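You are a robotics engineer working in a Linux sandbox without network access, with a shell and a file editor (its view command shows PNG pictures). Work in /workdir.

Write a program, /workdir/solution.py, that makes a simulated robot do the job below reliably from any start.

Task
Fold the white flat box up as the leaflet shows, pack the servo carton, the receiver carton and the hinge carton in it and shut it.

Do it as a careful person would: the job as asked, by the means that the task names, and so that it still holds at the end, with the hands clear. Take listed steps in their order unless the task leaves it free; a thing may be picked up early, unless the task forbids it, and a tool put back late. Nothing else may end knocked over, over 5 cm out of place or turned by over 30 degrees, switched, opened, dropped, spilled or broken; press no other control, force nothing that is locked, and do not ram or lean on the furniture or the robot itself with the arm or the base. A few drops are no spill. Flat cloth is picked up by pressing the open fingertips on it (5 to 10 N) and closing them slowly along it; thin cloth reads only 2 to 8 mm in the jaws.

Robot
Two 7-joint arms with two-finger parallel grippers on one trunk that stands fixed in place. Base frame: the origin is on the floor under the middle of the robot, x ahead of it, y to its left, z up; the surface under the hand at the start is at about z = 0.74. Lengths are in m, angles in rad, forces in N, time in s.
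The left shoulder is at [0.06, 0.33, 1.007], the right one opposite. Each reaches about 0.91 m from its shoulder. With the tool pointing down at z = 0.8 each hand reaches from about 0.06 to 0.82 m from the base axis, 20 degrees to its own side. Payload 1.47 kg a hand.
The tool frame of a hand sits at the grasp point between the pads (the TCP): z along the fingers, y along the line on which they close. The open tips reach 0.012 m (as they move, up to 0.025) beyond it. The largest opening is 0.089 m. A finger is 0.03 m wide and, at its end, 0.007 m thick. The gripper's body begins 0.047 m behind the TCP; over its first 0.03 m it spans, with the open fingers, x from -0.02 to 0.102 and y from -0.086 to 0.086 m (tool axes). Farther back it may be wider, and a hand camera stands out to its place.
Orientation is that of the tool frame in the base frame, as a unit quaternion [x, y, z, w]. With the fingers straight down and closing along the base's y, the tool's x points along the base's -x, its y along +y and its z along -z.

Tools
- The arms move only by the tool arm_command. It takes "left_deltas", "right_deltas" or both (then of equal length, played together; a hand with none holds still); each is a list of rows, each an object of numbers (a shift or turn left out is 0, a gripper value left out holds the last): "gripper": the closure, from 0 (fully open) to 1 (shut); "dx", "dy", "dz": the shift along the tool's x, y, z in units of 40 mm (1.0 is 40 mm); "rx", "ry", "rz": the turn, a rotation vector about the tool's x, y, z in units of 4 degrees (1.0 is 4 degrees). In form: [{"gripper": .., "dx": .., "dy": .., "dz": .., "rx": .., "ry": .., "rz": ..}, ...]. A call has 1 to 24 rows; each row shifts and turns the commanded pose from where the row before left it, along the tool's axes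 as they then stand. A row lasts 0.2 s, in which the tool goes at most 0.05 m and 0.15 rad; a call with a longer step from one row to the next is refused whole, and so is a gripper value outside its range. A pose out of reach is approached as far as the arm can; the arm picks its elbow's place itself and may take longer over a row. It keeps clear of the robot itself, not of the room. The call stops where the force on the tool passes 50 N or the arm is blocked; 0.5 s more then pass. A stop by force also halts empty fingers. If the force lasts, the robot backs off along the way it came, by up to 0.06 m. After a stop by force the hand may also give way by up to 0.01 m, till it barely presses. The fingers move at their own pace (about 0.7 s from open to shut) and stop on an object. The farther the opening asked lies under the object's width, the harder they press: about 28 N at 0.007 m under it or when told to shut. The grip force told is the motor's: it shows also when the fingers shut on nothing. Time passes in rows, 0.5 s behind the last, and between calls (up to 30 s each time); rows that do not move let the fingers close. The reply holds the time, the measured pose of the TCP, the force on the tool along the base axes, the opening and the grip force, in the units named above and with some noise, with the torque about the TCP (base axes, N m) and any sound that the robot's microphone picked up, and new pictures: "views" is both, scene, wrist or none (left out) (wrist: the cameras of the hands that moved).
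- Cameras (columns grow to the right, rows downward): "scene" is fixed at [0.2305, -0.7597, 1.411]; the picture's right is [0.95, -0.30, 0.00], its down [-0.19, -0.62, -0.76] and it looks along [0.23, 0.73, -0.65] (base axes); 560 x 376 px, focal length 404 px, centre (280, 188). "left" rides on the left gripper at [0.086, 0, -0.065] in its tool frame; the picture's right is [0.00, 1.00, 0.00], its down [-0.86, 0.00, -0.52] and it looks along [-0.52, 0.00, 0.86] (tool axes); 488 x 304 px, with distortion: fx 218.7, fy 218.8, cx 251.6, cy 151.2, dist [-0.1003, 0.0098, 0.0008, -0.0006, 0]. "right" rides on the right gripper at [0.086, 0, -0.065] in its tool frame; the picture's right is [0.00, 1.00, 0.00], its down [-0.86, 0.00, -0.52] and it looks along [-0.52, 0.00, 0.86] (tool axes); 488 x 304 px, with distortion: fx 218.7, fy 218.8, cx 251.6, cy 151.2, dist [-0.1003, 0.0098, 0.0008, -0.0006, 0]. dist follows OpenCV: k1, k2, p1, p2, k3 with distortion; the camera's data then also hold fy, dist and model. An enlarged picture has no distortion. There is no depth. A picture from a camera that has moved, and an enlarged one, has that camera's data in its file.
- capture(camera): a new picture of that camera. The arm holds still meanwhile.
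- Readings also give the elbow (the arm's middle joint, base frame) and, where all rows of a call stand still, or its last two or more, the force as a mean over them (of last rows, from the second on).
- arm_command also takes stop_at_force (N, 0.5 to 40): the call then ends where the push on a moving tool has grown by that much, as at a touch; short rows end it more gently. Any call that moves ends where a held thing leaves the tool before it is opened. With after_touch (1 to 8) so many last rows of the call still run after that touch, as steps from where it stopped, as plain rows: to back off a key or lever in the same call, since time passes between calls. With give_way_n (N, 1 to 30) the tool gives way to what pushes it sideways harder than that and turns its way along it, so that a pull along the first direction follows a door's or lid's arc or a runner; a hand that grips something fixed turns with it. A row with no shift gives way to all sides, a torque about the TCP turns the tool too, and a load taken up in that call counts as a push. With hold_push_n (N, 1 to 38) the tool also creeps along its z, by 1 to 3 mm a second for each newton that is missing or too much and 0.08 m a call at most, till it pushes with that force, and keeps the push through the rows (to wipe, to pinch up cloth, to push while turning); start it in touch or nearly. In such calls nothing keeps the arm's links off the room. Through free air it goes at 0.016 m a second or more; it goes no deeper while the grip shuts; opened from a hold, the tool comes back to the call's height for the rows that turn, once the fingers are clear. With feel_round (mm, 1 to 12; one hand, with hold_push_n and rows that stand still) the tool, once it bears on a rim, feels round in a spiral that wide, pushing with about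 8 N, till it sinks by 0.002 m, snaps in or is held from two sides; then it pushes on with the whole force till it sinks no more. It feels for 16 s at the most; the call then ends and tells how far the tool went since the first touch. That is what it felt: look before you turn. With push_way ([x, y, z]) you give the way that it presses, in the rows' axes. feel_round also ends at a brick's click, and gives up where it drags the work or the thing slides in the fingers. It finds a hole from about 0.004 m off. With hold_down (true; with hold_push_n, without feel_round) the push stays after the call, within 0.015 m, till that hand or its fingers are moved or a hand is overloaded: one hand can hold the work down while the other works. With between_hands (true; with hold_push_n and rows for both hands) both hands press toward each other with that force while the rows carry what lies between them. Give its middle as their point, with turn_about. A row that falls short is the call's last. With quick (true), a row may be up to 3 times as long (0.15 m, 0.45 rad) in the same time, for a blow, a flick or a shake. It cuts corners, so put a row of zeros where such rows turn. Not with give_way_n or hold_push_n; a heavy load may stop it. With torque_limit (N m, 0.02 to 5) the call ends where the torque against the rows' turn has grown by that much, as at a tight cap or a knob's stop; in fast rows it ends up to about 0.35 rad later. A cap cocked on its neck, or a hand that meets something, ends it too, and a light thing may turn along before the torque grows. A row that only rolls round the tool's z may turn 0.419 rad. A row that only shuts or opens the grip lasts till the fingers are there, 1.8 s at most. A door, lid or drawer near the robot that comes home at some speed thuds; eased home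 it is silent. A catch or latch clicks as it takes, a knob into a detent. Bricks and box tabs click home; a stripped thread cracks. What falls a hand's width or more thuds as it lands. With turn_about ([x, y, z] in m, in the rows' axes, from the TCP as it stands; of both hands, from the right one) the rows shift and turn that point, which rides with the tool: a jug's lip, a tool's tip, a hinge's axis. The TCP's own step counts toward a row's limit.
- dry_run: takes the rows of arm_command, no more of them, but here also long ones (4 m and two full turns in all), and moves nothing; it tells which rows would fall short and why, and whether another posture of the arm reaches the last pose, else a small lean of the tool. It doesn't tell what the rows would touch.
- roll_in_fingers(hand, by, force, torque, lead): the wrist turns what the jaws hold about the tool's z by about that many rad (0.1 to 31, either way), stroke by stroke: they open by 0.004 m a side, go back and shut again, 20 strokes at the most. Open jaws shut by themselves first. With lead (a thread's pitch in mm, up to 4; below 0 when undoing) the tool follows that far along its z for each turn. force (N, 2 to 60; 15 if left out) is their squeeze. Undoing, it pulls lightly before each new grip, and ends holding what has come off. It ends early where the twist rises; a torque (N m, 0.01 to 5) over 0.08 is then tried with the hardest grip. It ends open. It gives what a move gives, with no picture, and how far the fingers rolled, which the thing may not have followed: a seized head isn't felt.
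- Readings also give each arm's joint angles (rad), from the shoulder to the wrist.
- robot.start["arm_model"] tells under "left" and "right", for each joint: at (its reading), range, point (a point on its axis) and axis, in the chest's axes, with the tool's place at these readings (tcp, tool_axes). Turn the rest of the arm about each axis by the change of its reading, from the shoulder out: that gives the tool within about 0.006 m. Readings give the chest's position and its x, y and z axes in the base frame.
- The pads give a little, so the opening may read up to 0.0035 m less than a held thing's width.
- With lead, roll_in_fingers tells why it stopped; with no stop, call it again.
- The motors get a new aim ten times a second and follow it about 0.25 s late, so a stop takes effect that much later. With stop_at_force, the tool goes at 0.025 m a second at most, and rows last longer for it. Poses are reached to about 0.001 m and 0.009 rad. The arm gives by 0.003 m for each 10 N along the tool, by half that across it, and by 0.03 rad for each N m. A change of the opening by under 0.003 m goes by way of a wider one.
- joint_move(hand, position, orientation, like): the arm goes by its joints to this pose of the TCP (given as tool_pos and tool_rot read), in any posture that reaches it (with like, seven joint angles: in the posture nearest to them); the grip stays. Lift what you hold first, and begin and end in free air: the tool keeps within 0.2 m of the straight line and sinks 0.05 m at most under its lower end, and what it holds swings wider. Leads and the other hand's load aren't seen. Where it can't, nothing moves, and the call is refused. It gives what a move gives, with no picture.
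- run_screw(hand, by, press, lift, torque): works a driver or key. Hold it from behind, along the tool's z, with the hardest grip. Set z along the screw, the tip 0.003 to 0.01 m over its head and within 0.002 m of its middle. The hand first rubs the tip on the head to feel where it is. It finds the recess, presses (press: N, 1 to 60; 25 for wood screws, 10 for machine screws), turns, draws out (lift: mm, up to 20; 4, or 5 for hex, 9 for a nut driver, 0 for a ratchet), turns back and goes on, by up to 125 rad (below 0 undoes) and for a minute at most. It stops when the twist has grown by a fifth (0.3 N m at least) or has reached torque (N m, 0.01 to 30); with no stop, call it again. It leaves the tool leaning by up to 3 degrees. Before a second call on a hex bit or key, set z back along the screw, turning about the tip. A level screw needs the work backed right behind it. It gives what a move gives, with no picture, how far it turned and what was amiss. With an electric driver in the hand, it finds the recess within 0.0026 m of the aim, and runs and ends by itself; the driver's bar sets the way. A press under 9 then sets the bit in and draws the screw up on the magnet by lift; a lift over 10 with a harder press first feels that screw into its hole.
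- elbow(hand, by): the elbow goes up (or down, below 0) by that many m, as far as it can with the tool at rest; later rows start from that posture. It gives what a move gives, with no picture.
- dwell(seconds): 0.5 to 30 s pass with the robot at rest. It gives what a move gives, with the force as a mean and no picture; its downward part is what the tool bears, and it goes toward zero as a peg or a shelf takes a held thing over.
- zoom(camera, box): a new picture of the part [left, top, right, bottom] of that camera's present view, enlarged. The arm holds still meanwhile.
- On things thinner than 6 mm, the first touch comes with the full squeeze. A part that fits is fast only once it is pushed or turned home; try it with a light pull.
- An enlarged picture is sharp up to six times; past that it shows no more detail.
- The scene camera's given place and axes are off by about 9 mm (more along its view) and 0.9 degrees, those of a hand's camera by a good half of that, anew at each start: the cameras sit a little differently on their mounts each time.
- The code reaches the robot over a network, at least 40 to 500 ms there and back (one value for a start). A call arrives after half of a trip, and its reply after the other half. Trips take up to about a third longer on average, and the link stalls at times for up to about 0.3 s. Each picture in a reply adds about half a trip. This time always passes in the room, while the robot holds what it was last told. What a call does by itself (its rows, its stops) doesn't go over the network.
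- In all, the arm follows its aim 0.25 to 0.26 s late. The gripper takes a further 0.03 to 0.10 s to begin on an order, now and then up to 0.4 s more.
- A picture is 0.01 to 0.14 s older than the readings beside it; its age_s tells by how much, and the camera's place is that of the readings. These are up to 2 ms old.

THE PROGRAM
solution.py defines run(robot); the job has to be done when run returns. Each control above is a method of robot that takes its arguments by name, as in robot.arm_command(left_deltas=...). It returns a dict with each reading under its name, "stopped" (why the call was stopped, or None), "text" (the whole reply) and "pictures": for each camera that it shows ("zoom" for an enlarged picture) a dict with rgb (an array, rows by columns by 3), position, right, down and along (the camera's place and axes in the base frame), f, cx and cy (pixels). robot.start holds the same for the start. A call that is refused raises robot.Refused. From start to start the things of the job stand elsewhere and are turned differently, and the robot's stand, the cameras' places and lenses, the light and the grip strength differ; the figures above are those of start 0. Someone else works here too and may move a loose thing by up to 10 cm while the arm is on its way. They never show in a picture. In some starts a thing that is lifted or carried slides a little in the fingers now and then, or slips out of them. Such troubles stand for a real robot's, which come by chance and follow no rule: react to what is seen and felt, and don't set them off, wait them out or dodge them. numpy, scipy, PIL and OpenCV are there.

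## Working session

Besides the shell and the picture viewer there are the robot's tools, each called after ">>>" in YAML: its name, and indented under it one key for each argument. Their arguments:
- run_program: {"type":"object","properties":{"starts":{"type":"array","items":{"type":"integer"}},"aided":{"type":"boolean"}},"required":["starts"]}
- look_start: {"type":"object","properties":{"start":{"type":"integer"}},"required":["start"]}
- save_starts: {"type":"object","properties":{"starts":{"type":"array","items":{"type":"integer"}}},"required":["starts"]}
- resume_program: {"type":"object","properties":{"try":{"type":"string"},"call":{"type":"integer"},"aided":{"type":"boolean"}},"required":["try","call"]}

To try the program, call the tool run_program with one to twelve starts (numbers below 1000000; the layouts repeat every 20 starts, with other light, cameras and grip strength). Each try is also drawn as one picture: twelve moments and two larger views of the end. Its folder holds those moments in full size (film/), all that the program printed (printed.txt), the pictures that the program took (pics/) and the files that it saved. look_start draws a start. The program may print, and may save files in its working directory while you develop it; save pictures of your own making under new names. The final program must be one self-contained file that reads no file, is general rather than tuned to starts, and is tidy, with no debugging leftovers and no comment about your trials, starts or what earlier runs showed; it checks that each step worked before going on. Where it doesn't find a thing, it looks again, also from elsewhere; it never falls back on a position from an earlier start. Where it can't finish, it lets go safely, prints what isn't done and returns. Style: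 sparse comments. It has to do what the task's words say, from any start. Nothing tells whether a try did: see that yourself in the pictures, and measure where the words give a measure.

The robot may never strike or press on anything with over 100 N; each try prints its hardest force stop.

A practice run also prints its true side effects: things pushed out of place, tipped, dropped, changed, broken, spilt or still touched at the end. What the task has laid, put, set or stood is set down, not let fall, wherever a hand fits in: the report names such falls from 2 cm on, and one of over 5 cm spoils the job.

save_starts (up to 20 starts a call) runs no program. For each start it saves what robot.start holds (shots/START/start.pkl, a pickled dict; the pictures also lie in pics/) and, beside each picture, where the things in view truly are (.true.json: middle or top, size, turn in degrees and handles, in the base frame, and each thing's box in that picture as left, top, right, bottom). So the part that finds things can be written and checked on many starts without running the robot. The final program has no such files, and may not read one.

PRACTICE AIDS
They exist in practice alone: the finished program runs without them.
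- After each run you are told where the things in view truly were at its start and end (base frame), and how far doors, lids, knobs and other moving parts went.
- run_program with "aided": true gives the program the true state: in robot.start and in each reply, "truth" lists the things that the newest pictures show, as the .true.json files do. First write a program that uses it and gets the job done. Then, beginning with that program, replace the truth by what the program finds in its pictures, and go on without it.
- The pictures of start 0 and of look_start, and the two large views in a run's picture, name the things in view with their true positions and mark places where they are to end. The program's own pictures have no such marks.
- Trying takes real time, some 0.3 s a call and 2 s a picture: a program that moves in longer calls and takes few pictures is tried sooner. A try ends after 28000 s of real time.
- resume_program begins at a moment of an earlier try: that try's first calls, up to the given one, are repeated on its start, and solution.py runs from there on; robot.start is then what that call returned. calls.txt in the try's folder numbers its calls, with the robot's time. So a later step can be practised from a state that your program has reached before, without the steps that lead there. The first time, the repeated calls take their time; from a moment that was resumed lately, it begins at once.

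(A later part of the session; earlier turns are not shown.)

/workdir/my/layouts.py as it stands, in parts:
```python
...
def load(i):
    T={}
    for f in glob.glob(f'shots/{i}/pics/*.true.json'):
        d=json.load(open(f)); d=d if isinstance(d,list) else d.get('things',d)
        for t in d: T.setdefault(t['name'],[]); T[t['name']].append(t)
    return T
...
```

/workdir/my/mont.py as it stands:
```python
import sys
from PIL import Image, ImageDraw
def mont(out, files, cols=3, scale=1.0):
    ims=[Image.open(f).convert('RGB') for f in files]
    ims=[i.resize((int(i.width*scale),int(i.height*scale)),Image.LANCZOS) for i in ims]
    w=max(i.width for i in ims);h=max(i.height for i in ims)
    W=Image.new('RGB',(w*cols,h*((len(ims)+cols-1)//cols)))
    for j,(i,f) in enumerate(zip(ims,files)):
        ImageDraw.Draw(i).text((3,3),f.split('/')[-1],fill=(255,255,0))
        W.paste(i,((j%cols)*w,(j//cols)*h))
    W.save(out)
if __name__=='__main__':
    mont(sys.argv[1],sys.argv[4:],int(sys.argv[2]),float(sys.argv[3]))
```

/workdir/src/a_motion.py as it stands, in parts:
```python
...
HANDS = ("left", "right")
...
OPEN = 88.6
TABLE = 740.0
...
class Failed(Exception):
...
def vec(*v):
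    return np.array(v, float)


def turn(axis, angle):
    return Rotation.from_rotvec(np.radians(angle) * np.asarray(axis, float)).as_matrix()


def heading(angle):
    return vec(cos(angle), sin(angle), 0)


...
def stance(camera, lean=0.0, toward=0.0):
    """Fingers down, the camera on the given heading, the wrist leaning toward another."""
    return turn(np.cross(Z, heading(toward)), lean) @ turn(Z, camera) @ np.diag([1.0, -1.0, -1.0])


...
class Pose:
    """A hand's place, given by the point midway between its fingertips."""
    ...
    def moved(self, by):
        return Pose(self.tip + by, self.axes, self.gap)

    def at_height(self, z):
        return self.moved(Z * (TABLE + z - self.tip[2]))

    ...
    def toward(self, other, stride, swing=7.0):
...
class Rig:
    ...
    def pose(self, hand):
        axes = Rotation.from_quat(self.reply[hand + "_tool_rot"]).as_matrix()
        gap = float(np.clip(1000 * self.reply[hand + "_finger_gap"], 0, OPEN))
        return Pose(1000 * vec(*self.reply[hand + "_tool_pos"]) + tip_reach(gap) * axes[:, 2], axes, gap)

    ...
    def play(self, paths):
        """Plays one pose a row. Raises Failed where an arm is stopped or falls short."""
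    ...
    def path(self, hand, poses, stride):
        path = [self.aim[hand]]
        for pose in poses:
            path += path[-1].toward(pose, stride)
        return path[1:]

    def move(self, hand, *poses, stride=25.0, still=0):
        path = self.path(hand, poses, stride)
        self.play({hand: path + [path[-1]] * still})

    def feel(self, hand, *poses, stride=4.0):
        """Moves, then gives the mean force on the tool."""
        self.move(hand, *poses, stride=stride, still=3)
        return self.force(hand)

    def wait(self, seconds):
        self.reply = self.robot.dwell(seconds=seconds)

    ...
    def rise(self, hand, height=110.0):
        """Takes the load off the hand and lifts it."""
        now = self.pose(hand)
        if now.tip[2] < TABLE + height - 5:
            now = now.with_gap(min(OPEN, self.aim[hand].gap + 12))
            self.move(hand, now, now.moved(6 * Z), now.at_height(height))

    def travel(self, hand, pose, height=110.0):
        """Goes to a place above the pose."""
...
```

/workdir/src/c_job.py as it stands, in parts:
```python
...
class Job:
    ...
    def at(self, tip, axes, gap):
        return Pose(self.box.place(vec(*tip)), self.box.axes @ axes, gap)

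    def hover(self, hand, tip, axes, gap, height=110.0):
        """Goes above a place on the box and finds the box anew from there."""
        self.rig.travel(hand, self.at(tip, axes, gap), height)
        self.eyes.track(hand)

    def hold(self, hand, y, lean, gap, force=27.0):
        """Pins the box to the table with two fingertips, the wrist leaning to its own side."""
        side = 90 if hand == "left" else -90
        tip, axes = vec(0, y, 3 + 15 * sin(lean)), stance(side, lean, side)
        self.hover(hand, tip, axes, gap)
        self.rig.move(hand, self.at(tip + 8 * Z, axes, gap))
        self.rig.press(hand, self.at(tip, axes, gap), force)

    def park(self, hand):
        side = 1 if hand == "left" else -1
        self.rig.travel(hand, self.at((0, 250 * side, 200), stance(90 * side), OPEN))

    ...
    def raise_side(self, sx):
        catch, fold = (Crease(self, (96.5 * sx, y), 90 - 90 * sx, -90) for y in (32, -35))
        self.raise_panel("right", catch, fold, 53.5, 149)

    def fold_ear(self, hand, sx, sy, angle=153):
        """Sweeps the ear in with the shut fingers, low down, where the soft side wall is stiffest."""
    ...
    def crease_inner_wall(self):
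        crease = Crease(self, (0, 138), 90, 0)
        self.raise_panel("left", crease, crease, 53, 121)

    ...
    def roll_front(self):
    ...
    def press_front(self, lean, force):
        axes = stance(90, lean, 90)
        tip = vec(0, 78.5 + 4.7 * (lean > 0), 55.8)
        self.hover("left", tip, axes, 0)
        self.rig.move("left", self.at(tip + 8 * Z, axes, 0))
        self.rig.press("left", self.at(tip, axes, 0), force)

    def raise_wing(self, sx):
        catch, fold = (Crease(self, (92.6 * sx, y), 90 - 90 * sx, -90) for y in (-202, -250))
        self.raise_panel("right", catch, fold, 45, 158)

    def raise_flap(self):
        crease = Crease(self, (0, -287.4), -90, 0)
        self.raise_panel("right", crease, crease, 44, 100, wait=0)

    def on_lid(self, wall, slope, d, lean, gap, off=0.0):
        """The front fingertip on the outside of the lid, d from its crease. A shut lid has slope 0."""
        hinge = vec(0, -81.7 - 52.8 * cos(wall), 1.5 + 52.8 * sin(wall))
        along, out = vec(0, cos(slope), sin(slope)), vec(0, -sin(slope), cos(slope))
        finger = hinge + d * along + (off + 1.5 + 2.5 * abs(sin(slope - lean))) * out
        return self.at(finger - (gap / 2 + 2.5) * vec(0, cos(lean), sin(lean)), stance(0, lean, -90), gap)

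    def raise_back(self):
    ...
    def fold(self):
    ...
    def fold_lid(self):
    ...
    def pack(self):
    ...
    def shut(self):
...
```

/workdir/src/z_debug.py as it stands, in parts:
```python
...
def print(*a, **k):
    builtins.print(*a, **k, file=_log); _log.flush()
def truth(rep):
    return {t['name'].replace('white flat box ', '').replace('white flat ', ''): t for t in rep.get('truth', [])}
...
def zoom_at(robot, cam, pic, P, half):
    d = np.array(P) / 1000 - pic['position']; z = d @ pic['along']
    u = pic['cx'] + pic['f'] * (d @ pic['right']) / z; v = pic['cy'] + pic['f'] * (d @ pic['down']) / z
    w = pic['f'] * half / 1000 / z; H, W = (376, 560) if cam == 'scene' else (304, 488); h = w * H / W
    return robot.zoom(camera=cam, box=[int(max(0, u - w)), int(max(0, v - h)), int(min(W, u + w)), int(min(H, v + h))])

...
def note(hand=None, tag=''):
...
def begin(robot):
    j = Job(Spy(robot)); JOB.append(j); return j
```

```bash
cd /workdir && cat src/c_job.py && cat src/z_truth.py src/z_debug.py src/r.py build.sh last.sh; nproc
```

```text
class Crease:
    """Poses that put the pad of the outer finger at a place given from a level crease."""

    def __init__(self, job, hinge, out, camera):
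        self.job, self.hinge, self.out, self.camera = job, vec(*hinge, 0), out, camera

    def pad(self, r, z, lean=8.0, gap=40.0):
        axes = stance(self.camera, lean, self.out)
        inward = -axes[:, 1] * np.sign(axes[:, 1] @ heading(self.out))
        return self.job.at(self.hinge + r * heading(self.out) + z * Z + inward * gap / 2, axes, gap)

    def arc(self, angle, r, dz=0.0, **hand):
        return self.pad(r * cos(angle) + 1.5 * sin(angle), r * sin(angle) + 1.5 - 1.5 * cos(angle) + dz, **hand)

    def angle(self, pose):
        """How far a panel is folded whose outside the pad touches."""
        out = self.job.box.axes @ heading(self.out)
        tip = pose.tip + pose.axes[:, 1] * np.sign(pose.axes[:, 1] @ out) * pose.gap / 2
        arm = tip - self.job.box.place(self.hinge + 1.5 * Z)
        return (np.degrees(np.arctan2(arm[2], arm @ out) - 1.5 / np.hypot(arm[2], arm @ out)) + 90) % 360 - 90


class Job:
    def __init__(self, robot):
        self.rig = Rig(robot)
        self.box = Box()
        self.eyes = Eyes(self.rig, self.box)

    def at(self, tip, axes, gap):
        return Pose(self.box.place(vec(*tip)), self.box.axes @ axes, gap)

    def hover(self, hand, tip, axes, gap, height=110.0):
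        """Goes above a place on the box and finds the box anew from there."""
        self.rig.travel(hand, self.at(tip, axes, gap), height)
        self.eyes.track(hand)

    def hold(self, hand, y, lean, gap, force=27.0):
        """Pins the box to the table with two fingertips, the wrist leaning to its own side."""
        side = 90 if hand == "left" else -90
        tip, axes = vec(0, y, 3 + 15 * sin(lean)), stance(side, lean, side)
        self.hover(hand, tip, axes, gap)
        self.rig.move(hand, self.at(tip + 8 * Z, axes, gap))
        self.rig.press(hand, self.at(tip, axes, gap), force)

    def park(self, hand):
        side = 1 if hand == "left" else -1
        self.rig.travel(hand, self.at((0, 250 * side, 200), stance(90 * side), OPEN))

    def catch_edge(self, hand, crease, length, preload):
        """Lifts a flat panel by pushing a pad against its cut edge. True if it came along."""
        rig = self.rig
        out = self.box.axes @ heading(crease.out)
        near = np.linalg.norm((crease.pad(length, 0).tip - SHOULDER[hand])[:2]) < 245
        gap = 70.0 if near else 40.0
        rig.move(hand, crease.pad(length + 8, 40, gap=gap), crease.pad(length + 7, 5, gap=gap))
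        for low in (-0.5, -1.5, -2.5):
            if rig.feel(hand, crease.pad(length + 6, low, gap=gap))[2] > 1.5:
                break
        else:
            low = 0.3
        # A push away from the shoulder bends the arm down, one toward it up.
        slope = 0.1 - 0.25 * out @ outward(hand, rig.aim[hand].tip)
        way, depth = [crease.pad(length - 1, low, gap=gap)], 13.0
        for _ in range(4):
            push = rig.feel(hand, *way, crease.pad(length - depth, low + slope * depth, gap=gap), stride=3)
            load, way = push @ out - 0.6 * max(push[2], 0), []
            if push @ out < 3:
                return False
            if load > preload - 1.5 and push[2] < 5:
                break
            low += 1.0 * (push[2] > 5)
            depth += np.clip(1.2 * (preload - load), 0, 4)
        arcs = [crease.arc(a, length - depth + (depth - 13) * max(a - 30, 0) / 30, low + slope * depth, gap=gap)
                for a in (2, 5, *steps(5, 60, 5))]
        caught = rig.feel(hand, *arcs) @ out > 2.5
        rig.move(hand, crease.arc(35, length + 4, gap=gap), crease.pad(length + 6, 8, gap=gap), stride=8)
        return caught

    def raise_panel(self, hand, catch, fold, length, angle, wait=3.0):
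        """Lifts a panel at one place along its crease and overbends it at another."""
        rig = self.rig
        for preload in (11.5, 13.5, 15.0):
            rig.travel(hand, catch.pad(length - 10, 0))
            self.eyes.track(hand)
            if self.catch_edge(hand, catch, length, preload):
                break
        else:
            raise Failed("a panel's edge would not lift")
        self.eyes.track(hand)
        r = length - 13
        rig.move(hand, catch.pad(length, 3, gap=rig.aim[hand].gap),
                 *[catch.arc(a, r) for a in steps(0, 75, 8)], stride=6)
        start, r = 75, length - 11
        if fold is not catch:
            rig.move(hand, catch.arc(40, r), catch.pad(length - 4, 15), fold.pad(length - 4, 15), stride=15)
            start = 30
        push = rig.feel(hand, *[fold.arc(a, r) for a in steps(start, angle + 4, 8)], stride=8)
        asked = angle + 4
        for _ in range(4):
            missing = angle - fold.angle(rig.pose(hand))
            if missing < 1.5 or np.linalg.norm(push) > 24:
                break
            asked += min(10, 1.3 * missing)
            push = rig.feel(hand, fold.arc(asked, r))
        if wait:
            rig.wait(wait)
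        rig.move(hand, *[fold.arc(a, r) for a in steps(asked, 0.6 * angle - 25, 12)], stride=12)

    def raise_side(self, sx):
        catch, fold = (Crease(self, (96.5 * sx, y), 90 - 90 * sx, -90) for y in (32, -35))
        self.raise_panel("right", catch, fold, 53.5, 149)

    def fold_ear(self, hand, sx, sy, angle=153):
        """Sweeps the ear in with the shut fingers, low down, where the soft side wall is stiffest."""
        def peg(a):
            axes = stance(0, 22 * sin(max(a, 0)), 90 * sy)
            along, out = vec(-sx * sin(a), sy * cos(a), 0), vec(sx * cos(a), sy * sin(a), 0)
            girth = (np.array([(15, 6), (8, 12.5)]) @ np.abs(out @ axes[:, :2])).max()
            return self.at(vec(97 * sx, 78.3 * sy, 10) + 42 * along + (1.5 + girth) * out, axes, 0)

        rig = self.rig
        start = (148 * sx, 108 * sy, 10)
        self.hover(hand, start, stance(0), 0)
        rig.move(hand, self.at(start, stance(0), 0))
        rig.feel(hand, *[peg(a) for a in steps(-30, angle, 10)], stride=10)
        rig.wait(3)
        rig.move(hand, *[peg(a) for a in steps(angle, 60, 15)], stride=15)

    def crease_inner_wall(self):
        crease = Crease(self, (0, 138), 90, 0)
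        self.raise_panel("left", crease, crease, 53, 121)

    def pinch(self, hand, pose):
        """Comes along the tool onto a panel and shuts the fingers on it."""
        rig = self.rig
        rig.move(hand, pose.moved(-45 * pose.axes[:, 2]).with_gap(40), pose.with_gap(40))
        rig.move(hand, pose.with_gap(10), still=2)
        rig.move(hand, pose, still=2)
        if rig.pose(hand).gap < 1.2:
            raise Failed("the fingers missed the panel")

    def roll_front(self):
        def grip(a, lean, gap=0.0):
            axes = stance(0, lean, 90)
            return self.at(vec(0, 81.7 + 59.7 * cos(a), 1.5 + 59.7 * sin(a)) - 25 * axes[:, 2], axes, gap)

        rig, hand = self.rig, "left"
        self.hover(hand, (0, 165, 0), stance(0, 20, 90), 40)
        self.pinch(hand, grip(0, 20))
        rig.feel(hand, *[grip(a, 20 - a / 2) for a in steps(0, 60, 6)], stride=8)
        rig.feel(hand, *[grip(a, -5) for a in steps(60, 30, 10)], grip(30, -5, OPEN), stride=10)
        self.eyes.track(hand)
        wall = Crease(self, (20, 81.7), 90, 0)
        rig.feel(hand, wall.pad(75, 14, 35, OPEN),
                 *[wall.arc(a, 49, lean=32 + a / 5, gap=OPEN) for a in steps(12, 87, 8)], stride=10)
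        rig.feel(hand, wall.arc(87, 49, lean=50, gap=44))
        rig.feel(hand, wall.arc(87, 49, lean=0, gap=44))
        for a in (30, 45, 60):
            rig.feel(hand, wall.pad(3.5, 61 - 42 * sin(a), 0, 5.5 + 42 * cos(a)))
        rig.feel(hand, wall.pad(2.5, 18, 0, 22))
        rig.feel(hand, wall.pad(2, 18, 0, 14))
        rig.feel(hand, self.at((20, 78.6, 18), stance(0), 0))
        # With the double wall loosely between the fingers, the tilted palm presses its top down.
        tilted = stance(0, 45, 180)
        rig.feel(hand, self.at((20, 78.6, 18), stance(0), 20))
        rig.feel(hand, self.at((25, 78.6, 30), tilted, 20), stride=8)
        rig.feel(hand, self.at((25, 78.6, 28), tilted, 8.5))
        rig.press(hand, self.at((25, 78.6, 18), tilted, 8.5), 39)
        rig.feel(hand, rig.pose(hand).with_gap(8.5), stride=8)
        rig.feel(hand, self.at((25, 78.6, 22), tilted, 40))
        rig.rise(hand)

    def press_front(self, lean, force):
        axes = stance(90, lean, 90)
        tip = vec(0, 78.5 + 4.7 * (lean > 0), 55.8)
        self.hover("left", tip, axes, 0)
        self.rig.move("left", self.at(tip + 8 * Z, axes, 0))
        self.rig.press("left", self.at(tip, axes, 0), force)

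    def raise_wing(self, sx):
        catch, fold = (Crease(self, (92.6 * sx, y), 90 - 90 * sx, -90) for y in (-202, -250))
        self.raise_panel("right", catch, fold, 45, 158)

    def raise_flap(self):
        crease = Crease(self, (0, -287.4), -90, 0)
        self.raise_panel("right", crease, crease, 44, 100, wait=0)

    def on_lid(self, wall, slope, d, lean, gap, off=0.0):
        """The front fingertip on the outside of the lid, d from its crease. A shut lid has slope 0."""
        hinge = vec(0, -81.7 - 52.8 * cos(wall), 1.5 + 52.8 * sin(wall))
        along, out = vec(0, cos(slope), sin(slope)), vec(0, -sin(slope), cos(slope))
        finger = hinge + d * along + (off + 1.5 + 2.5 * abs(sin(slope - lean))) * out
        return self.at(finger - (gap / 2 + 2.5) * vec(0, cos(lean), sin(lean)), stance(0, lean, -90), gap)

    def raise_back(self):
        def grip(a, gap=0.0, s=22.0):
            axes = stance(0, 33 - 0.7 * a, -90)
            return self.at(vec(0, -81.7 - 207 * cos(a), 1.5 + 207 * sin(a)) - s * axes[:, 2], axes, gap)

        def behind(a, d=130.0):
            return self.on_lid(min(a, 90), 180 - a, d, max(50, 81 - 0.35 * a), 0)

        rig, hand = self.rig, "right"
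        self.hover(hand, (0, -330, 0), stance(0, 33, -90), 40)
        self.pinch(hand, grip(0))
        rig.feel(hand, *[grip(a) for a in steps(0, 30, 4)], stride=15)
        rig.feel(hand, *[grip(a) for a in steps(30, 64, 4)], stride=15)
        rig.wait(2)
        rig.feel(hand, *[grip(a) for a in steps(64, 34, 6)], grip(34, 50), stride=25)
        rig.move(hand, grip(34, 50, 80))
        self.eyes.track(hand)
        rig.move(hand, self.at((0, -325, 160), stance(0, 45, -90), 0), behind(18, 180), behind(18))
        rig.feel(hand, *[behind(a) for a in steps(18, 102, 6)], stride=20)
        rig.wait(3)
        rig.feel(hand, *[behind(a) for a in steps(102, 36, 10)], stride=30)

    def fold(self):
        rig = self.rig
        self.park("right")
        self.hold("left", 45, 22, 50)
        for sx in (-1, 1):
            self.raise_side(sx)
        for sx in (1, -1):
            self.fold_ear("right", sx, -1)
        rig.rise("right")
        self.park("left")
        self.hold("right", -24, 28, 70)
        for sx in (1, -1):
            self.fold_ear("left", sx, 1)
        self.crease_inner_wall()
        self.roll_front()
        self.press_front(0, 38)
        rig.rise("left")
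        self.park("right")

    def fold_lid(self):
        rig = self.rig
        rig.travel("right", self.at((-60, -330, 150), stance(-90), 40))
        self.hold("left", -190, 28, 50)
        for sx in (-1, 1):
            self.raise_wing(sx)
        self.raise_flap()
        self.hold("left", -10, 15, 70, 20)
        self.raise_back()
        rig.rise("left")

    def pack(self):
        rig = self.rig
        for name, place in zip(("servo", "receiver", "hinge"), ((-46, -24), (46, -24), (0, 26))):
            t = truth(rig.robot.capture(camera="scene"))[name + " carton"]
            camera = (t["yaw"] + 60) % 180 - 60
            width = t["size"][1] * 1000
            grasp = Pose(vec(t["centre"][0] * 1000, t["centre"][1] * 1000, TABLE + 4), stance(camera), width + 22)
            rig.travel("left", grasp)
            rig.move("left", grasp)
            rig.feel("left", Pose(grasp.tip, grasp.axes, width - 6))
            rig.move("left", rig.aim["left"].at_height(110))
            goal = self.at((*place, 7), stance(0), width - 6)
            rig.move("left", goal.at_height(110), goal.moved(8 * Z))
            rig.feel("left", goal)
            rig.feel("left", goal.with_gap(width + 10))
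            rig.rise("left")

    def on_flap(self, slope, pitch, r):
        """A corner of the shut fingertips on the outside of the flap, which points down by pitch."""
        hinge = vec(0, -81.7 + 152.9 * cos(slope), 54.3 + 152.9 * sin(slope))
        corner = hinge + r * vec(0, cos(pitch), -sin(pitch)) + 1.5 * vec(0, sin(pitch), cos(pitch))
        axes = stance(90, 25, 90)
        return self.at(corner + 15 * axes[:, 0], axes, 0)

    def shut(self):
        def lid(slope):
            lean = np.interp(slope, (0, 33, 42, 54), (8, 41, 38, 50))
            return self.on_lid(90, slope, np.interp(slope, (42, 85), (82, 130)), lean, OPEN)

        rig = self.rig
        self.press_front(28, 20)
        rig.feel("right", *[self.on_lid(a, 180 - a, 130, max(50, 81 - 0.35 * a), OPEN * (a - 30) / 60)
                            for a in steps(24, 90, 6)], stride=20)
        rig.feel("right", *[lid(e) for e in steps(90, 60, 5)], stride=15)
        rig.feel("right", *[lid(e) for e in steps(60, 42, 3)], stride=15)
        rig.feel("right", *[lid(e) for e in steps(42, 33, 3)], stride=15)
        self.eyes.snap()
        rig.feel("left", rig.pose("left"), self.at((0, 92, 62), stance(90, 28, 90), 0),
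                 self.at((0, 150, 90), stance(90, 25, 90), 0), stride=12)
        rig.feel("right", *[lid(e) for e in steps(33, 23, 3)], stride=10)
        rig.feel("left", self.at((0, 150, 125), stance(90, 25, 90), 0), self.on_flap(23, -15, 27), stride=20)
        for p0, p1 in ((0, 50), (50, 80), (80, 100), (100, 110)):
            rig.feel("left", *[self.on_flap(23, p, 27) for p in steps(p0, p1, 10)]); note('right')
        self.eyes.snap()
        for e0, e1 in ((23, 17), (17, 12)):
            slopes = [*steps(e0, e1, 1.5), e1, e1, e1]
            rig.play({"right": [lid(e) for e in slopes],
                      "left": [self.on_flap(e, 110, min(27, 7 + e)) for e in slopes]})
            note('left'); note('right')
        rig.feel("left", rig.aim["left"].moved(self.box.axes @ vec(0, 25, 8)))
        rig.feel("right", *[lid(e) for e in steps(12, 2, 2)])
        self.eyes.snap()
        rig.move("left", self.at((0, 100, 100), stance(90, 10, 90), 0), self.at((0, 55, 90), stance(90, 10, 90), 0))
        rig.press("left", self.at((0, 55, 58.5), stance(90, 10, 90), 0), 15)
        rig.wait(4)
        rig.feel("right", self.on_lid(90, 2, 76, 12, OPEN, 20))
        self.park("right")
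        rig.rise("left")
        note()
        rig.wait(20)
        note()
        self.park("left")
        self.eyes.snap()

class Box:
    def place(self, p): return self.origin + self.axes @ p
FLAT = {'box': (0, 0), 'lid': (0, -211), 'lid flap': (0, -309.5), 'back wall': (0, -108.1), 'inner wall': (0, 167.5), 'front wall': (0, 108.2)}
class Eyes:
    def __init__(self, rig, box):
        self.rig, self.box = rig, box
        self.sc = rig.robot.capture(camera='scene')['pictures']['scene']
        self.update()
    def update(self):
        T = truth(self.rig.robot.last)
        if 'box' not in T: return False
        b = T['box']
        self.box.origin = vec(b['centre'][0] * 1000, b['centre'][1] * 1000, TABLE); yaw = b['yaw'] % 360 - 180
        if 'lid' in T:
            d = vec(*T['lid']['centre']) - b['centre']
            if np.hypot(*d[:2]) > .15: yaw = np.clip(np.degrees(np.arctan2(d[0], -d[1])), yaw - .5, yaw + .5)
        self.box.axes = turn(Z, yaw)
        return True
    def snap(self, y=0, half=190):
        zoom_at(self.rig.robot, 'scene', self.sc, self.box.place(vec(0, y, 30)), half)
    def track(self, hand):
        if PICS: self.rig.reply = self.rig.robot.capture(camera=hand)
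        if not self.update():
            self.snap(-60, 230); self.update()
PICS = False

# ---------------- debugging only
import builtins, time, pickle
np.set_printoptions(suppress=True, precision=1, linewidth=200)
_log = open('log.txt', 'w')
def print(*a, **k):
    builtins.print(*a, **k, file=_log); _log.flush()
def truth(rep):
    return {t['name'].replace('white flat box ', '').replace('white flat ', ''): t for t in rep.get('truth', [])}
def ang(rep):
    T = truth(rep)
    return ' '.join(f"{''.join(w[0] for w in n.split())}={t['now']:.0f}" for n, t in sorted(T.items()) if 'now' in t and abs(t['now']) > 0.6) + (f" box {T['box']['centre']} {(T['box']['yaw'])%360-180} tilt {T['box']['tilt']}" if 'box' in T else '')
STRICT = False
class Spy:
    def __init__(s, robot):
        s.r = robot; s.start = robot.start; s.Refused = robot.Refused; s.n = 0; s.last = robot.start
    def __getattr__(s, name):
        f = getattr(s.r, name)
        def call(**k):
            try: rep = f(**k)
            except s.Refused as e:
                print('   REFUSED', name, str(e)[:200]); raise
            s.n += 1; s.last = rep
            ex = [l[:190] for l in rep['text'].split('\n') if 'click' in l or 'sound' in l or not l.startswith(('left_', 'right_', 'chest', 'time_s', 'left joints', 'right joints', 'stops so far')) and 'as much as was asked' not in l]
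            if ex and name in ('arm_command', 'joint_move', 'dwell'): 
                print('   NOTE', s.n, ex)
                if STRICT and any('limit' in l or 'out of reach' in l for l in ex): raise Failed(ex[0][:80])
            return rep
        return call
def zoom_at(robot, cam, pic, P, half):
    d = np.array(P) / 1000 - pic['position']; z = d @ pic['along']
    u = pic['cx'] + pic['f'] * (d @ pic['right']) / z; v = pic['cy'] + pic['f'] * (d @ pic['down']) / z
    w = pic['f'] * half / 1000 / z; H, W = (376, 560) if cam == 'scene' else (304, 488); h = w * H / W
    return robot.zoom(camera=cam, box=[int(max(0, u - w)), int(max(0, v - h)), int(min(W, u + w)), int(min(H, v + h))])

import sys
JOB = []
_seen = {}
def note(hand=None, tag=''):
    if not JOB: return
    j = JOB[0]; rig = j.rig; B = j.box.axes
    f = sys._getframe(1)
    while f.f_back and not (isinstance(f.f_locals.get('self'), Job) or f.f_code.co_name == 'run'): f = f.f_back
    s = f'[{rig.robot.n}] {f.f_code.co_name}:{f.f_lineno - f.f_code.co_firstlineno} {tag}'
    if hand:
        p = rig.pose(hand); fmt = lambda v: '(' + ','.join(f'{x:.1f}' for x in v) + ')'
        s += f" {hand[0]} {fmt(B.T @ (p.tip - j.box.origin))} g{p.gap:.0f} F{fmt(B.T @ rig.force(hand))}"
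    T = truth(rig.robot.last)
    now = {''.join(w[0] for w in n.split()): f"{t['now']:.0f}".replace('-0', '0') for n, t in sorted(T.items()) if 'now' in t}
    if 'box' in T: b = T['box']; now['box'] = f"{b['centre'][0]*1000:.0f},{b['centre'][1]*1000:.0f},{b['yaw']%360-180:.0f}"; now['tilt'] = f"{b['tilt']:.0f}"
    s += ' ' + ' '.join(f'{k}={v}' for k, v in now.items() if _seen.get(k, '0') != v); _seen.update(now)
    print(s)
_feel = Rig.feel
def _feel2(self, hand, *a, **k):
    F = _feel(self, hand, *a, **k); note(hand); return F
Rig.feel = _feel2
_jump = Rig.jump
def _jump2(self, hand, *a, **k):
    _jump(self, hand, *a, **k); note(None, 'jump ' + hand[0])
Rig.jump = _jump2
def begin(robot):
    j = Job(Spy(robot)); JOB.append(j); return j
def run(robot):
    j = begin(robot); rig = j.rig
    j.eyes.snap(-130, 200)
    j.fold_lid(); note(None, 'LID FOLDED')
    j.pack(); note(None, 'PACKED')
    j.shut()
    note()
#!/bin/bash
cd /workdir; cat src/a_motion.py src/z_truth.py src/c_job.py src/z_debug.py src/r.py > solution.py; python3 -m py_compile solution.py
#!/bin/bash
date; d=$(ls -d runs/* | tail -1); echo $d; cat $d/log.txt; tail -5 $d/printed.txt
n=${1:-6}; python3 my/mont.py my/m.png 3 1 $(ls $d/pics/*zoom.png | tail -$n)
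2
```

```bash
cd /workdir && cat my/layouts.py | head -40; ls shots/4 shots/4/pics; python3 my/mont.py my/m.png 3 1.2 shots/4/pics/*scene.png shots/4/pics/*left.png shots/4/pics/*right.png shots/9/pics/*scene.png shots/9/pics/*left.png shots/9/pics/*right.png
```

```text
import json,glob,numpy as np,cv2
half=[(75,-331.5),(87,-287.5),(92.6,-287.4),(92.6,-280),(137.5,-262),(137.5,-189),(119.5,-158),(101,-142.5),(92.6,-141),(99,-137.5),(137.5,-137.5),(148,-118),(150,-78),(150,78),(148,118),(137.5,137.5),(97,137),(93,141),(90.5,191)]
out=np.array(half+[(-x,y) for x,y in half[::-1]])/1000
def load(i):
    T={}
    for f in glob.glob(f'shots/{i}/pics/*.true.json'):
        d=json.load(open(f)); d=d if isinstance(d,list) else d.get('things',d)
        for t in d: T.setdefault(t['name'],[]); T[t['name']].append(t)
    return T
if __name__=='__main__':
    ims=[]
    for i in range(20):
        T=load(i); im=np.full((250,330,3),255,np.uint8)
        P=lambda p:(int((0.5-p[1])*260),int((0.95-p[0])*260))
        def poly(pts,c,yaw,col):
            a=np.radians(yaw); Rm=np.array([[np.cos(a),-np.sin(a)],[np.sin(a),np.cos(a)]])
            cv2.polylines(im,[np.array([P(p) for p in pts@Rm.T+c[:2]])],True,col,1)
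        b=T['white flat box'][0]; poly(out,np.array(b['centre']),b['yaw']-180,(0,0,0))
        for n,ts in T.items():
            if n.startswith('white'): continue
            for t in ts:
                if 'centre' in t and 'size' in t: poly(np.array([(1,1),(1,-1),(-1,-1),(-1,1)])*np.array(t['size'][:2])/2,np.array(t['centre']),t['yaw'],(0,0,255) if 'carton' in n else (200,100,0))
        if 'aileron servo' in T:
            s=T['aileron servo'][0]['centre']; ex,ey=s[0]-.127,s[1]-.75
            cv2.polylines(im,[np.array([P((ex,.5)),P((ex,ey)),P((.95,ey))])],False,(0,150,0),1)
        for y in(.33,-.33): cv2.circle(im,P((.06,y)),4,(0,0,0),-1); cv2.circle(im,P((.06,y)),int(.25*260),(180,180,180),1); cv2.circle(im,P((.06,y)),int(.70*260),(180,180,180),1)
        cv2.putText(im,str(i),(3,15),0,.5,(0,0,0)); ims.append(im)
    cv2.imwrite('my/m.png',np.vstack([np.hstack(ims[k:k+5]) for k in range(0,20,5)]))
shots/4:
pics
start.pkl

shots/4/pics:
000_left.json
000_left.png
000_left.true.json
000_right.json
000_right.png
000_right.true.json
000_scene.json
000_scene.png
000_scene.true.json
```

View /workdir/my/m.png

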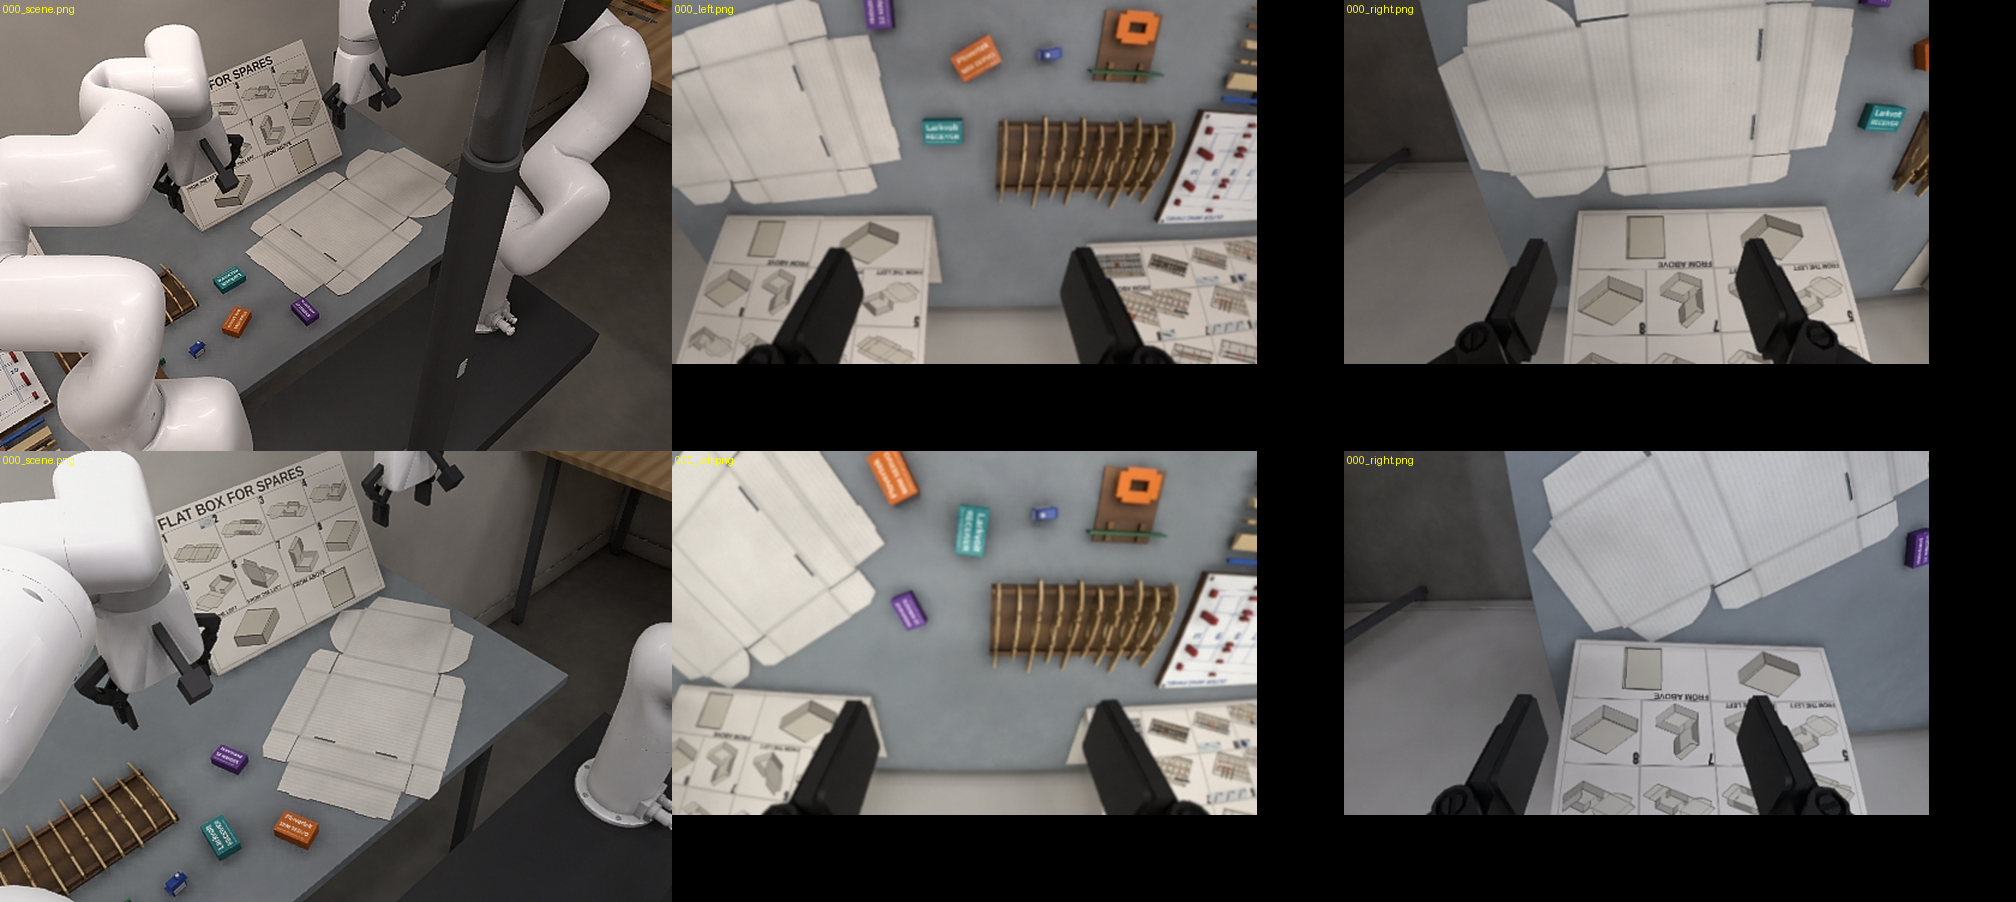

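```bash
cd /workdir && python3 my/layouts.py && python3 - <<'E'
import sys; sys.path.insert(0,'my')
from layouts import *
T=load(4)
for n in ['white flat box','white flat box lid','servo carton']: print(T[n][0])
print(list(T))
import pickle
for i in range(0,20,3):
    s=pickle.load(open(f'shots/{i}/start.pkl','rb')); T=load(i)
    print(i,s['chest position'],s['chest axes'][0],T['white flat box'][0]['centre'], s['left_tool_pos'], s['right_tool_pos'], [ (round(s['pictures'][h]['f'],1), s['pictures'][h]['dist'][0]) for h in ('left','right')])
E
```

```text
{'name': 'white flat box', 'centre': [0.414, -0.258, 0.741], 'size': [0.193, 0.163, 0.003], 'yaw': -174.0, 'tilt': 0, 'foot_top_z': [0.74, 0.743], 'box': [234, 159, 327, 225]}
{'name': 'white flat box lid', 'centre': [0.437, -0.468, 0.741], 'moves': 'turns', 'axis': [-0.99, -0.11, 0.0], 'pivot': [0.428, -0.392, 0.741], 'now': 0.0, 'shut_open': [90.0, 0.0], 'box': [290, 127, 372, 181]}
{'name': 'servo carton', 'centre': [0.335, 0.062, 0.75], 'size': [0.056, 0.036, 0.02], 'yaw': 119.0, 'tilt': 0, 'foot_top_z': [0.74, 0.76], 'box': [185, 255, 210, 282]}
['white flat box', 'servo carton', 'white flat box inside', 'receiver carton', 'hinge carton', 'white flat box back wall', 'white flat box left back ear', 'white flat box left side', 'white flat box lid', 'white flat box right back ear', 'white flat box right side', 'wing rib', 'aileron servo', 'white flat box left lid wing', 'white flat box front wall']
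0 [0.0002, -0.0001, 1.007] [1.0, 0.0004, 0.0] [0.497, -0.105, 0.741] [0.4063, 0.2218, 1.0638] [0.4336, -0.162, 1.0029] [(218.7, np.float64(-0.1003)), (218.7, np.float64(-0.1003))]
3 [-0.0, 0.0, 1.0069] [1.0, 0.0004, 0.0] [0.496, -0.049, 0.741] [0.4712, 0.3232, 1.0072] [0.46, -0.0497, 1.0192] [(218.7, np.float64(-0.1003)), (218.7, np.float64(-0.1003))]
6 [-0.0001, 0.0001, 1.007] [1.0, 0.0, 0.0] [0.538, -0.071, 0.741] [0.4739, 0.2463, 0.9759] [0.4463, -0.1217, 1.0124] [(218.7, np.float64(-0.1003)), (218.7, np.float64(-0.1003))]
9 [0.0001, 0.0, 1.007] [1.0, 0.0004, 0.0] [0.432, -0.158, 0.741] [0.4286, 0.1746, 1.0296] [0.5381, -0.3297, 1.0332] [(218.7, np.float64(-0.1003)), (218.7, np.float64(-0.1003))]
12 [0.0002, 0.0, 1.0071] [1.0, 0.0004, 0.0] [0.348, -0.135, 0.741] [0.4019, 0.2299, 1.0465] [0.535, -0.1597, 0.976] [(218.7, np.float64(-0.1003)), (218.7, np.float64(-0.1003))]
15 [-0.0001, -0.0, 1.0071] [1.0, 0.0004, 0.0] [0.386, -0.151, 0.741] [0.4357, 0.156, 0.9945] [0.4186, -0.1977, 1.0745] [(218.7, np.float64(-0.1003)), (218.7, np.float64(-0.1003))]
18 [-0.0002, 0.0, 1.0069] [1.0, 0.0004, 0.0] [0.412, -0.152, 0.741] [0.439, 0.147, 1.0043] [0.4069, -0.2203, 1.0564] [(218.7, np.float64(-0.1003)), (218.7, np.float64(-0.1003))]
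```

View /workdir/my/m.png

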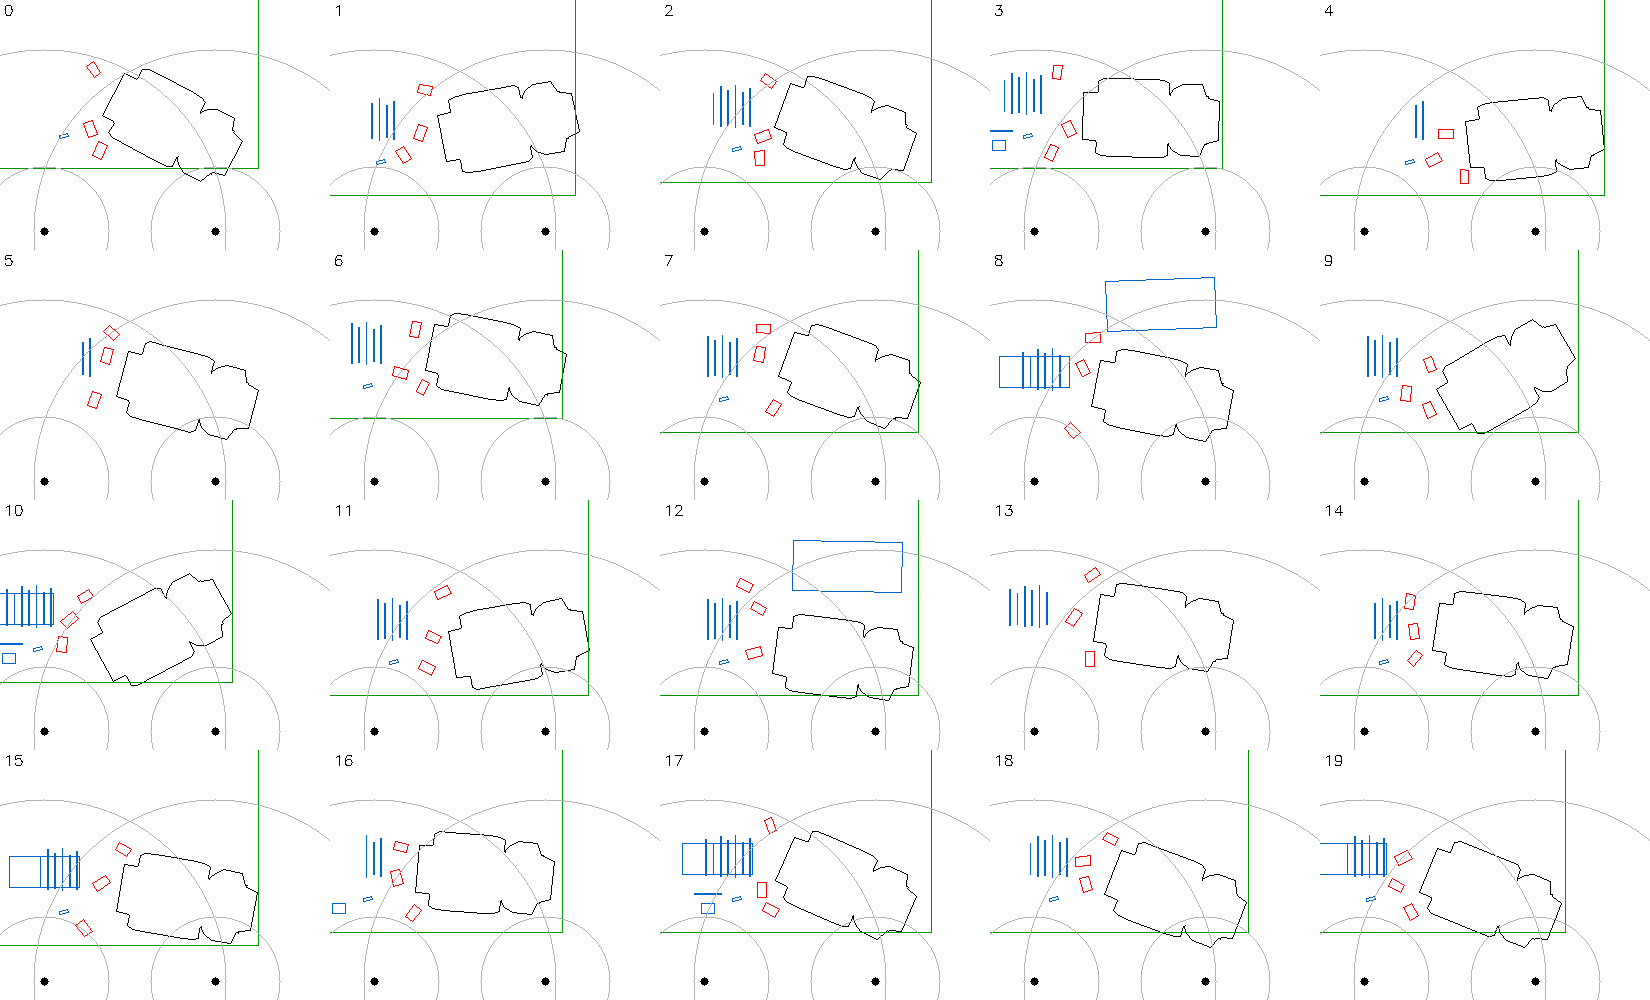

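```bash
cd /workdir
cat > src/z_truth.py <<'E'

HALF = [(75, -331.5), (87, -287.5), (92.6, -280), (137.5, -262), (137.5, -137.5), (150, -78), (150, 78), (137.5, 137.5), (93, 141), (90.5, 193.7)]
BLANK = np.array(HALF + [(-x, y) for x, y in HALF[::-1]])
TRAY = np.array(HALF[:5] + [(98, -82), (98, 83.2), (-98, 83.2), (-98, -82)] + [(-x, y) for x, y in HALF[4::-1]])
SIZES = {"servo": (56, 36, 20), "receiver": (58, 36, 18), "hinge": (52, 32, 18)}
class Box:
    def place(self, p): return self.origin + p @ self.axes.T
    @property
    def axes(self): return turn(Z, self.yaw)
class Carton:
    def corners(self):
        return self.centre + np.array([(a * self.size[0] / 2, b * self.size[1] / 2, 0) for a in (-1, 0, 1) for b in (-1, 1)]) @ turn(Z, self.yaw).T
LOOKS = []
class Eyes:
    def __init__(self, rig, box):
        self.rig, self.box = rig, box
        self.cartons = {}; self.edge = 250
        self.update()
        self.sc = rig.robot.capture(camera='scene')['pictures']['scene']
        self.update()
    def update(self):
        T = truth(self.rig.robot.last)
        if 'aileron servo' in T: self.edge = T['aileron servo']['centre'][0] * 1000 - 127
        for n in SIZES:
            if n + ' carton' in T:
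                c = self.cartons[n] = Carton(); t = T[n + ' carton']
                c.centre, c.yaw, c.size = 1000 * vec(*t['centre']), t['yaw'], SIZES[n]
        if 'box' not in T: return False
        b = T['box']
        self.box.origin = vec(b['centre'][0] * 1000, b['centre'][1] * 1000, TABLE); yaw = b['yaw'] % 360 - 180
        if 'lid' in T:
            d = vec(*T['lid']['centre']) - b['centre']
            if np.hypot(*d[:2]) > .15: yaw = np.clip(np.degrees(np.arctan2(d[0], -d[1])), yaw - .5, yaw + .5)
        self.box.yaw = yaw
        return True
    def snap(self, y=0, half=190):
        try: zoom_at(self.rig.robot, 'scene', self.sc, self.box.place(vec(0, y, 30)), half)
        except Exception: self.rig.robot.capture(camera='scene')
    def track(self, hand):
        rep = self.rig.reply = self.rig.robot.capture(camera=hand)
        f = sys._getframe(1); tags = []
        while f and f.f_code.co_name != 'run': tags.append(f.f_code.co_name); f = f.f_back
        if not self.update():
            self.snap(-60, 230); self.update()
        note(None, 'look %d' % len(LOOKS))
        LOOKS.append(dict(tag='/'.join(tags[::-1]), call=self.rig.robot.n, hand=hand, reply=rep, seen=dict(_seen), box=(*self.box.origin[:2], self.box.yaw)))
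        with open('looks.pkl', 'ab') as o: pickle.dump(LOOKS[-1], o)
E
python3 - <<'E'
import re
s=open('/workdir/src/c_job.py').read()
s=s.replace('''    def catch_edge(self''','''    def survey(self):
        rig, eyes = self.rig, self.eyes
        for hand, y in (("left", 170), ("right", -230)):
            rig.travel(hand, Pose(vec(320, y, TABLE + 300), stance(180), OPEN))
        for hand in HANDS:
            eyes.track(hand)
        self.park("left")
        for hand, side in (("right", -1), ("left", 1)):
            for camera, height, lean in ((-90 * side, 170, 0), (0, 110, 0), (90 * side, 130, 15)):
                tip = self.box.place(vec(0, 60 * side, height)) + 30 * heading(camera)
                rig.travel(hand, Pose(tip, stance(camera, lean, 90 * side), OPEN))
                eyes.track(hand)
            self.park(hand)

    def free_place(self, x, outline, room, limit):
        """The box's place that is farthest to the left with this much room to the cartons."""
        corners = np.vstack([carton.corners() for carton in self.eyes.cartons.values()])
        for y in np.arange(-330, limit, 5):
            if min(-cv2.pointPolygonTest(outline.astype("f4"), (cx - x, cy - y - 5), True) for cx, cy, _ in corners) < room:
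                break
        return vec(x, y, TABLE)

    def drag(self, goal):
        """Slides the box to a place and squares it up with the robot."""
        rig, box = self.rig, self.box
        for _ in range(4):
            if np.linalg.norm(goal - box.origin) < 10 and abs(box.yaw) < 4:
                return
            self.hold("right", -24, 0, 70, 12)
            spin, now = box.axes.T, rig.aim["right"]
            end = Pose(goal + spin @ (now.tip - box.origin), spin @ now.axes, now.gap)
            rig.play({"right": now.toward(end, 8, 3)})
            rig.feel("right", end)
            box.origin, box.yaw = goal, 0.0
            rig.rise("right")
            self.eyes.track("right")
        raise Failed("the box would not slide into place")

    def inspect(self, hand, x, y, camera, gap=OPEN):
        self.hover(hand, vec(x, y, 130) - 40 * heading(camera), stance(camera), gap)

    def catch_edge(self''')
s=s.replace('''        self.park("right")
        self.hold("left", 45, 22, 50)
        for sx in (-1, 1):
            self.raise_side(sx)
        for sx in (1, -1):
            self.fold_ear("right", sx, -1)
        rig.rise("right")
''','''        self.drag(self.free_place(max(400, self.eyes.edge + 170), BLANK, 32, self.box.origin[1] + 20))
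        self.park("right")
        self.hold("left", 45, 22, 50)
        for sx in (-1, 1):
            self.raise_side(sx)
            self.inspect("right", 96 * sx, -120, -90)
        for sx in (1, -1):
            self.fold_ear("right", sx, -1)
        self.inspect("right", 0, -130, -90)
''')
s=s.replace('''        self.crease_inner_wall()
        self.roll_front()
        self.press_front(0, 38)
        rig.rise("left")
        self.park("right")
''','''        self.inspect("left", 0, 130, 90)
        self.crease_inner_wall()
        self.roll_front()
        self.inspect("left", 0, 130, 90)
        self.park("right")
        self.inspect("left", 0, 0, 0)
        self.park("left")
        self.drag(self.free_place(self.box.origin[0], TRAY, 60, self.box.origin[1] + 100))
''')
s=s.replace('''            self.raise_wing(sx)
        self.raise_flap()
''','''            self.raise_wing(sx)
            self.inspect("right", 92 * sx, -330, -90)
        self.raise_flap()
''')
s=s.replace('''        self.raise_back()
        rig.rise("left")
''','''        self.raise_back()
        self.inspect("left", 0, 80, 90)
''')
s=s.replace('''            t = truth(rig.robot.capture(camera="scene"))[name + " carton"]
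            camera = (t["yaw"] + 60) % 180 - 60
            width = t["size"][1] * 1000
            grasp = Pose(vec(t["centre"][0] * 1000, t["centre"][1] * 1000, TABLE + 4), stance(camera), width + 22)
            rig.travel("left", grasp)
            rig.move("left", grasp)
''','''            for height in (110, 45):
                t = self.eyes.cartons[name]
                camera, width = (t.yaw + 60) % 180 - 60 if height > 100 else camera + (t.yaw - camera + 90) % 180 - 90, t.size[1]
                grasp = Pose(t.centre, stance(camera), width + 22).at_height(height)
                (rig.travel if height > 100 else rig.move)("left", grasp)
                self.eyes.track("left")
            grasp = Pose(self.eyes.cartons[name].centre, grasp.axes, grasp.gap).at_height(4)
            rig.move("left", grasp.at_height(45), grasp)
''')
s=s.replace('''            goal = self.at((*place, 7), stance(0), width - 6)
            rig.move("left", goal.at_height(110), goal.moved(8 * Z))
''','''            self.eyes.track("left")
            rig.move("left", self.at((*place, 110), stance(0), width - 6))
            self.eyes.track("left")
            goal = self.at((*place, 7), stance(0), width - 6)
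            rig.move("left", goal.moved(8 * Z))
''')
s=s.replace('''            rig.rise("left")

    def on_flap''','''            rig.rise("left")
        self.inspect("left", 0, 80, 90)

    def on_flap''')
a=s.index('        self.eyes.snap()\n        rig.move("left", self.at((0, 100, 100)')
s=s[:a]+'''        rig.move("left", self.at((0, 100, 100), stance(90, 10, 90), 0), self.at((0, 55, 90), stance(90, 10, 90), 0))
        rig.feel("left", self.at((0, 55, 58.5), stance(90, 10, 90), 0))
        rig.wait(4)
        rig.feel("right", self.on_lid(90, 2, 76, 12, OPEN, 20))
        self.park("right")
        rig.rise("left")
        note()
        self.inspect("left", 0, 130, 90)
        self.hover("left", (0, 150, 110), stance(90, 30, 90), OPEN)
        self.inspect("left", 100, 0, 0)
        self.park("left")
        self.eyes.snap()
'''
s=s.replace('''        self.eyes.snap()
        rig.feel("left", rig.pose("left"), self.at((0, 92, 62)''','''        self.eyes.track("left")
        rig.feel("left", rig.pose("left"), self.at((0, 92, 62)''')
s=s.replace('''        rig.feel("left", self.at((0, 150, 125)''','''        self.eyes.track("left")
        rig.feel("left", self.at((0, 150, 125)''')
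s=s.replace('''        self.eyes.snap()
        for e0, e1''','''        for e0, e1''')
open('/workdir/src/c_job.py','w').write(s)
E
cat > src/r.py <<'E'
def run(robot):
    t0 = time.time()
    j = begin(robot); rig = j.rig
    try:
        j.survey()
        j.fold(); note(None, 'FRONT DONE')
        j.fold_lid(); note(None, 'LID FOLDED')
        j.pack(); note(None, 'PACKED')
        j.shut()
    except (Failed, robot.Refused) as e:
        import traceback; print(traceback.format_exc()); builtins.print('FAILED', e); j.eyes.snap()
    note()
    builtins.print(_seen, round(time.time() - t0))
E
./build.sh
```

```text
(no output)
```

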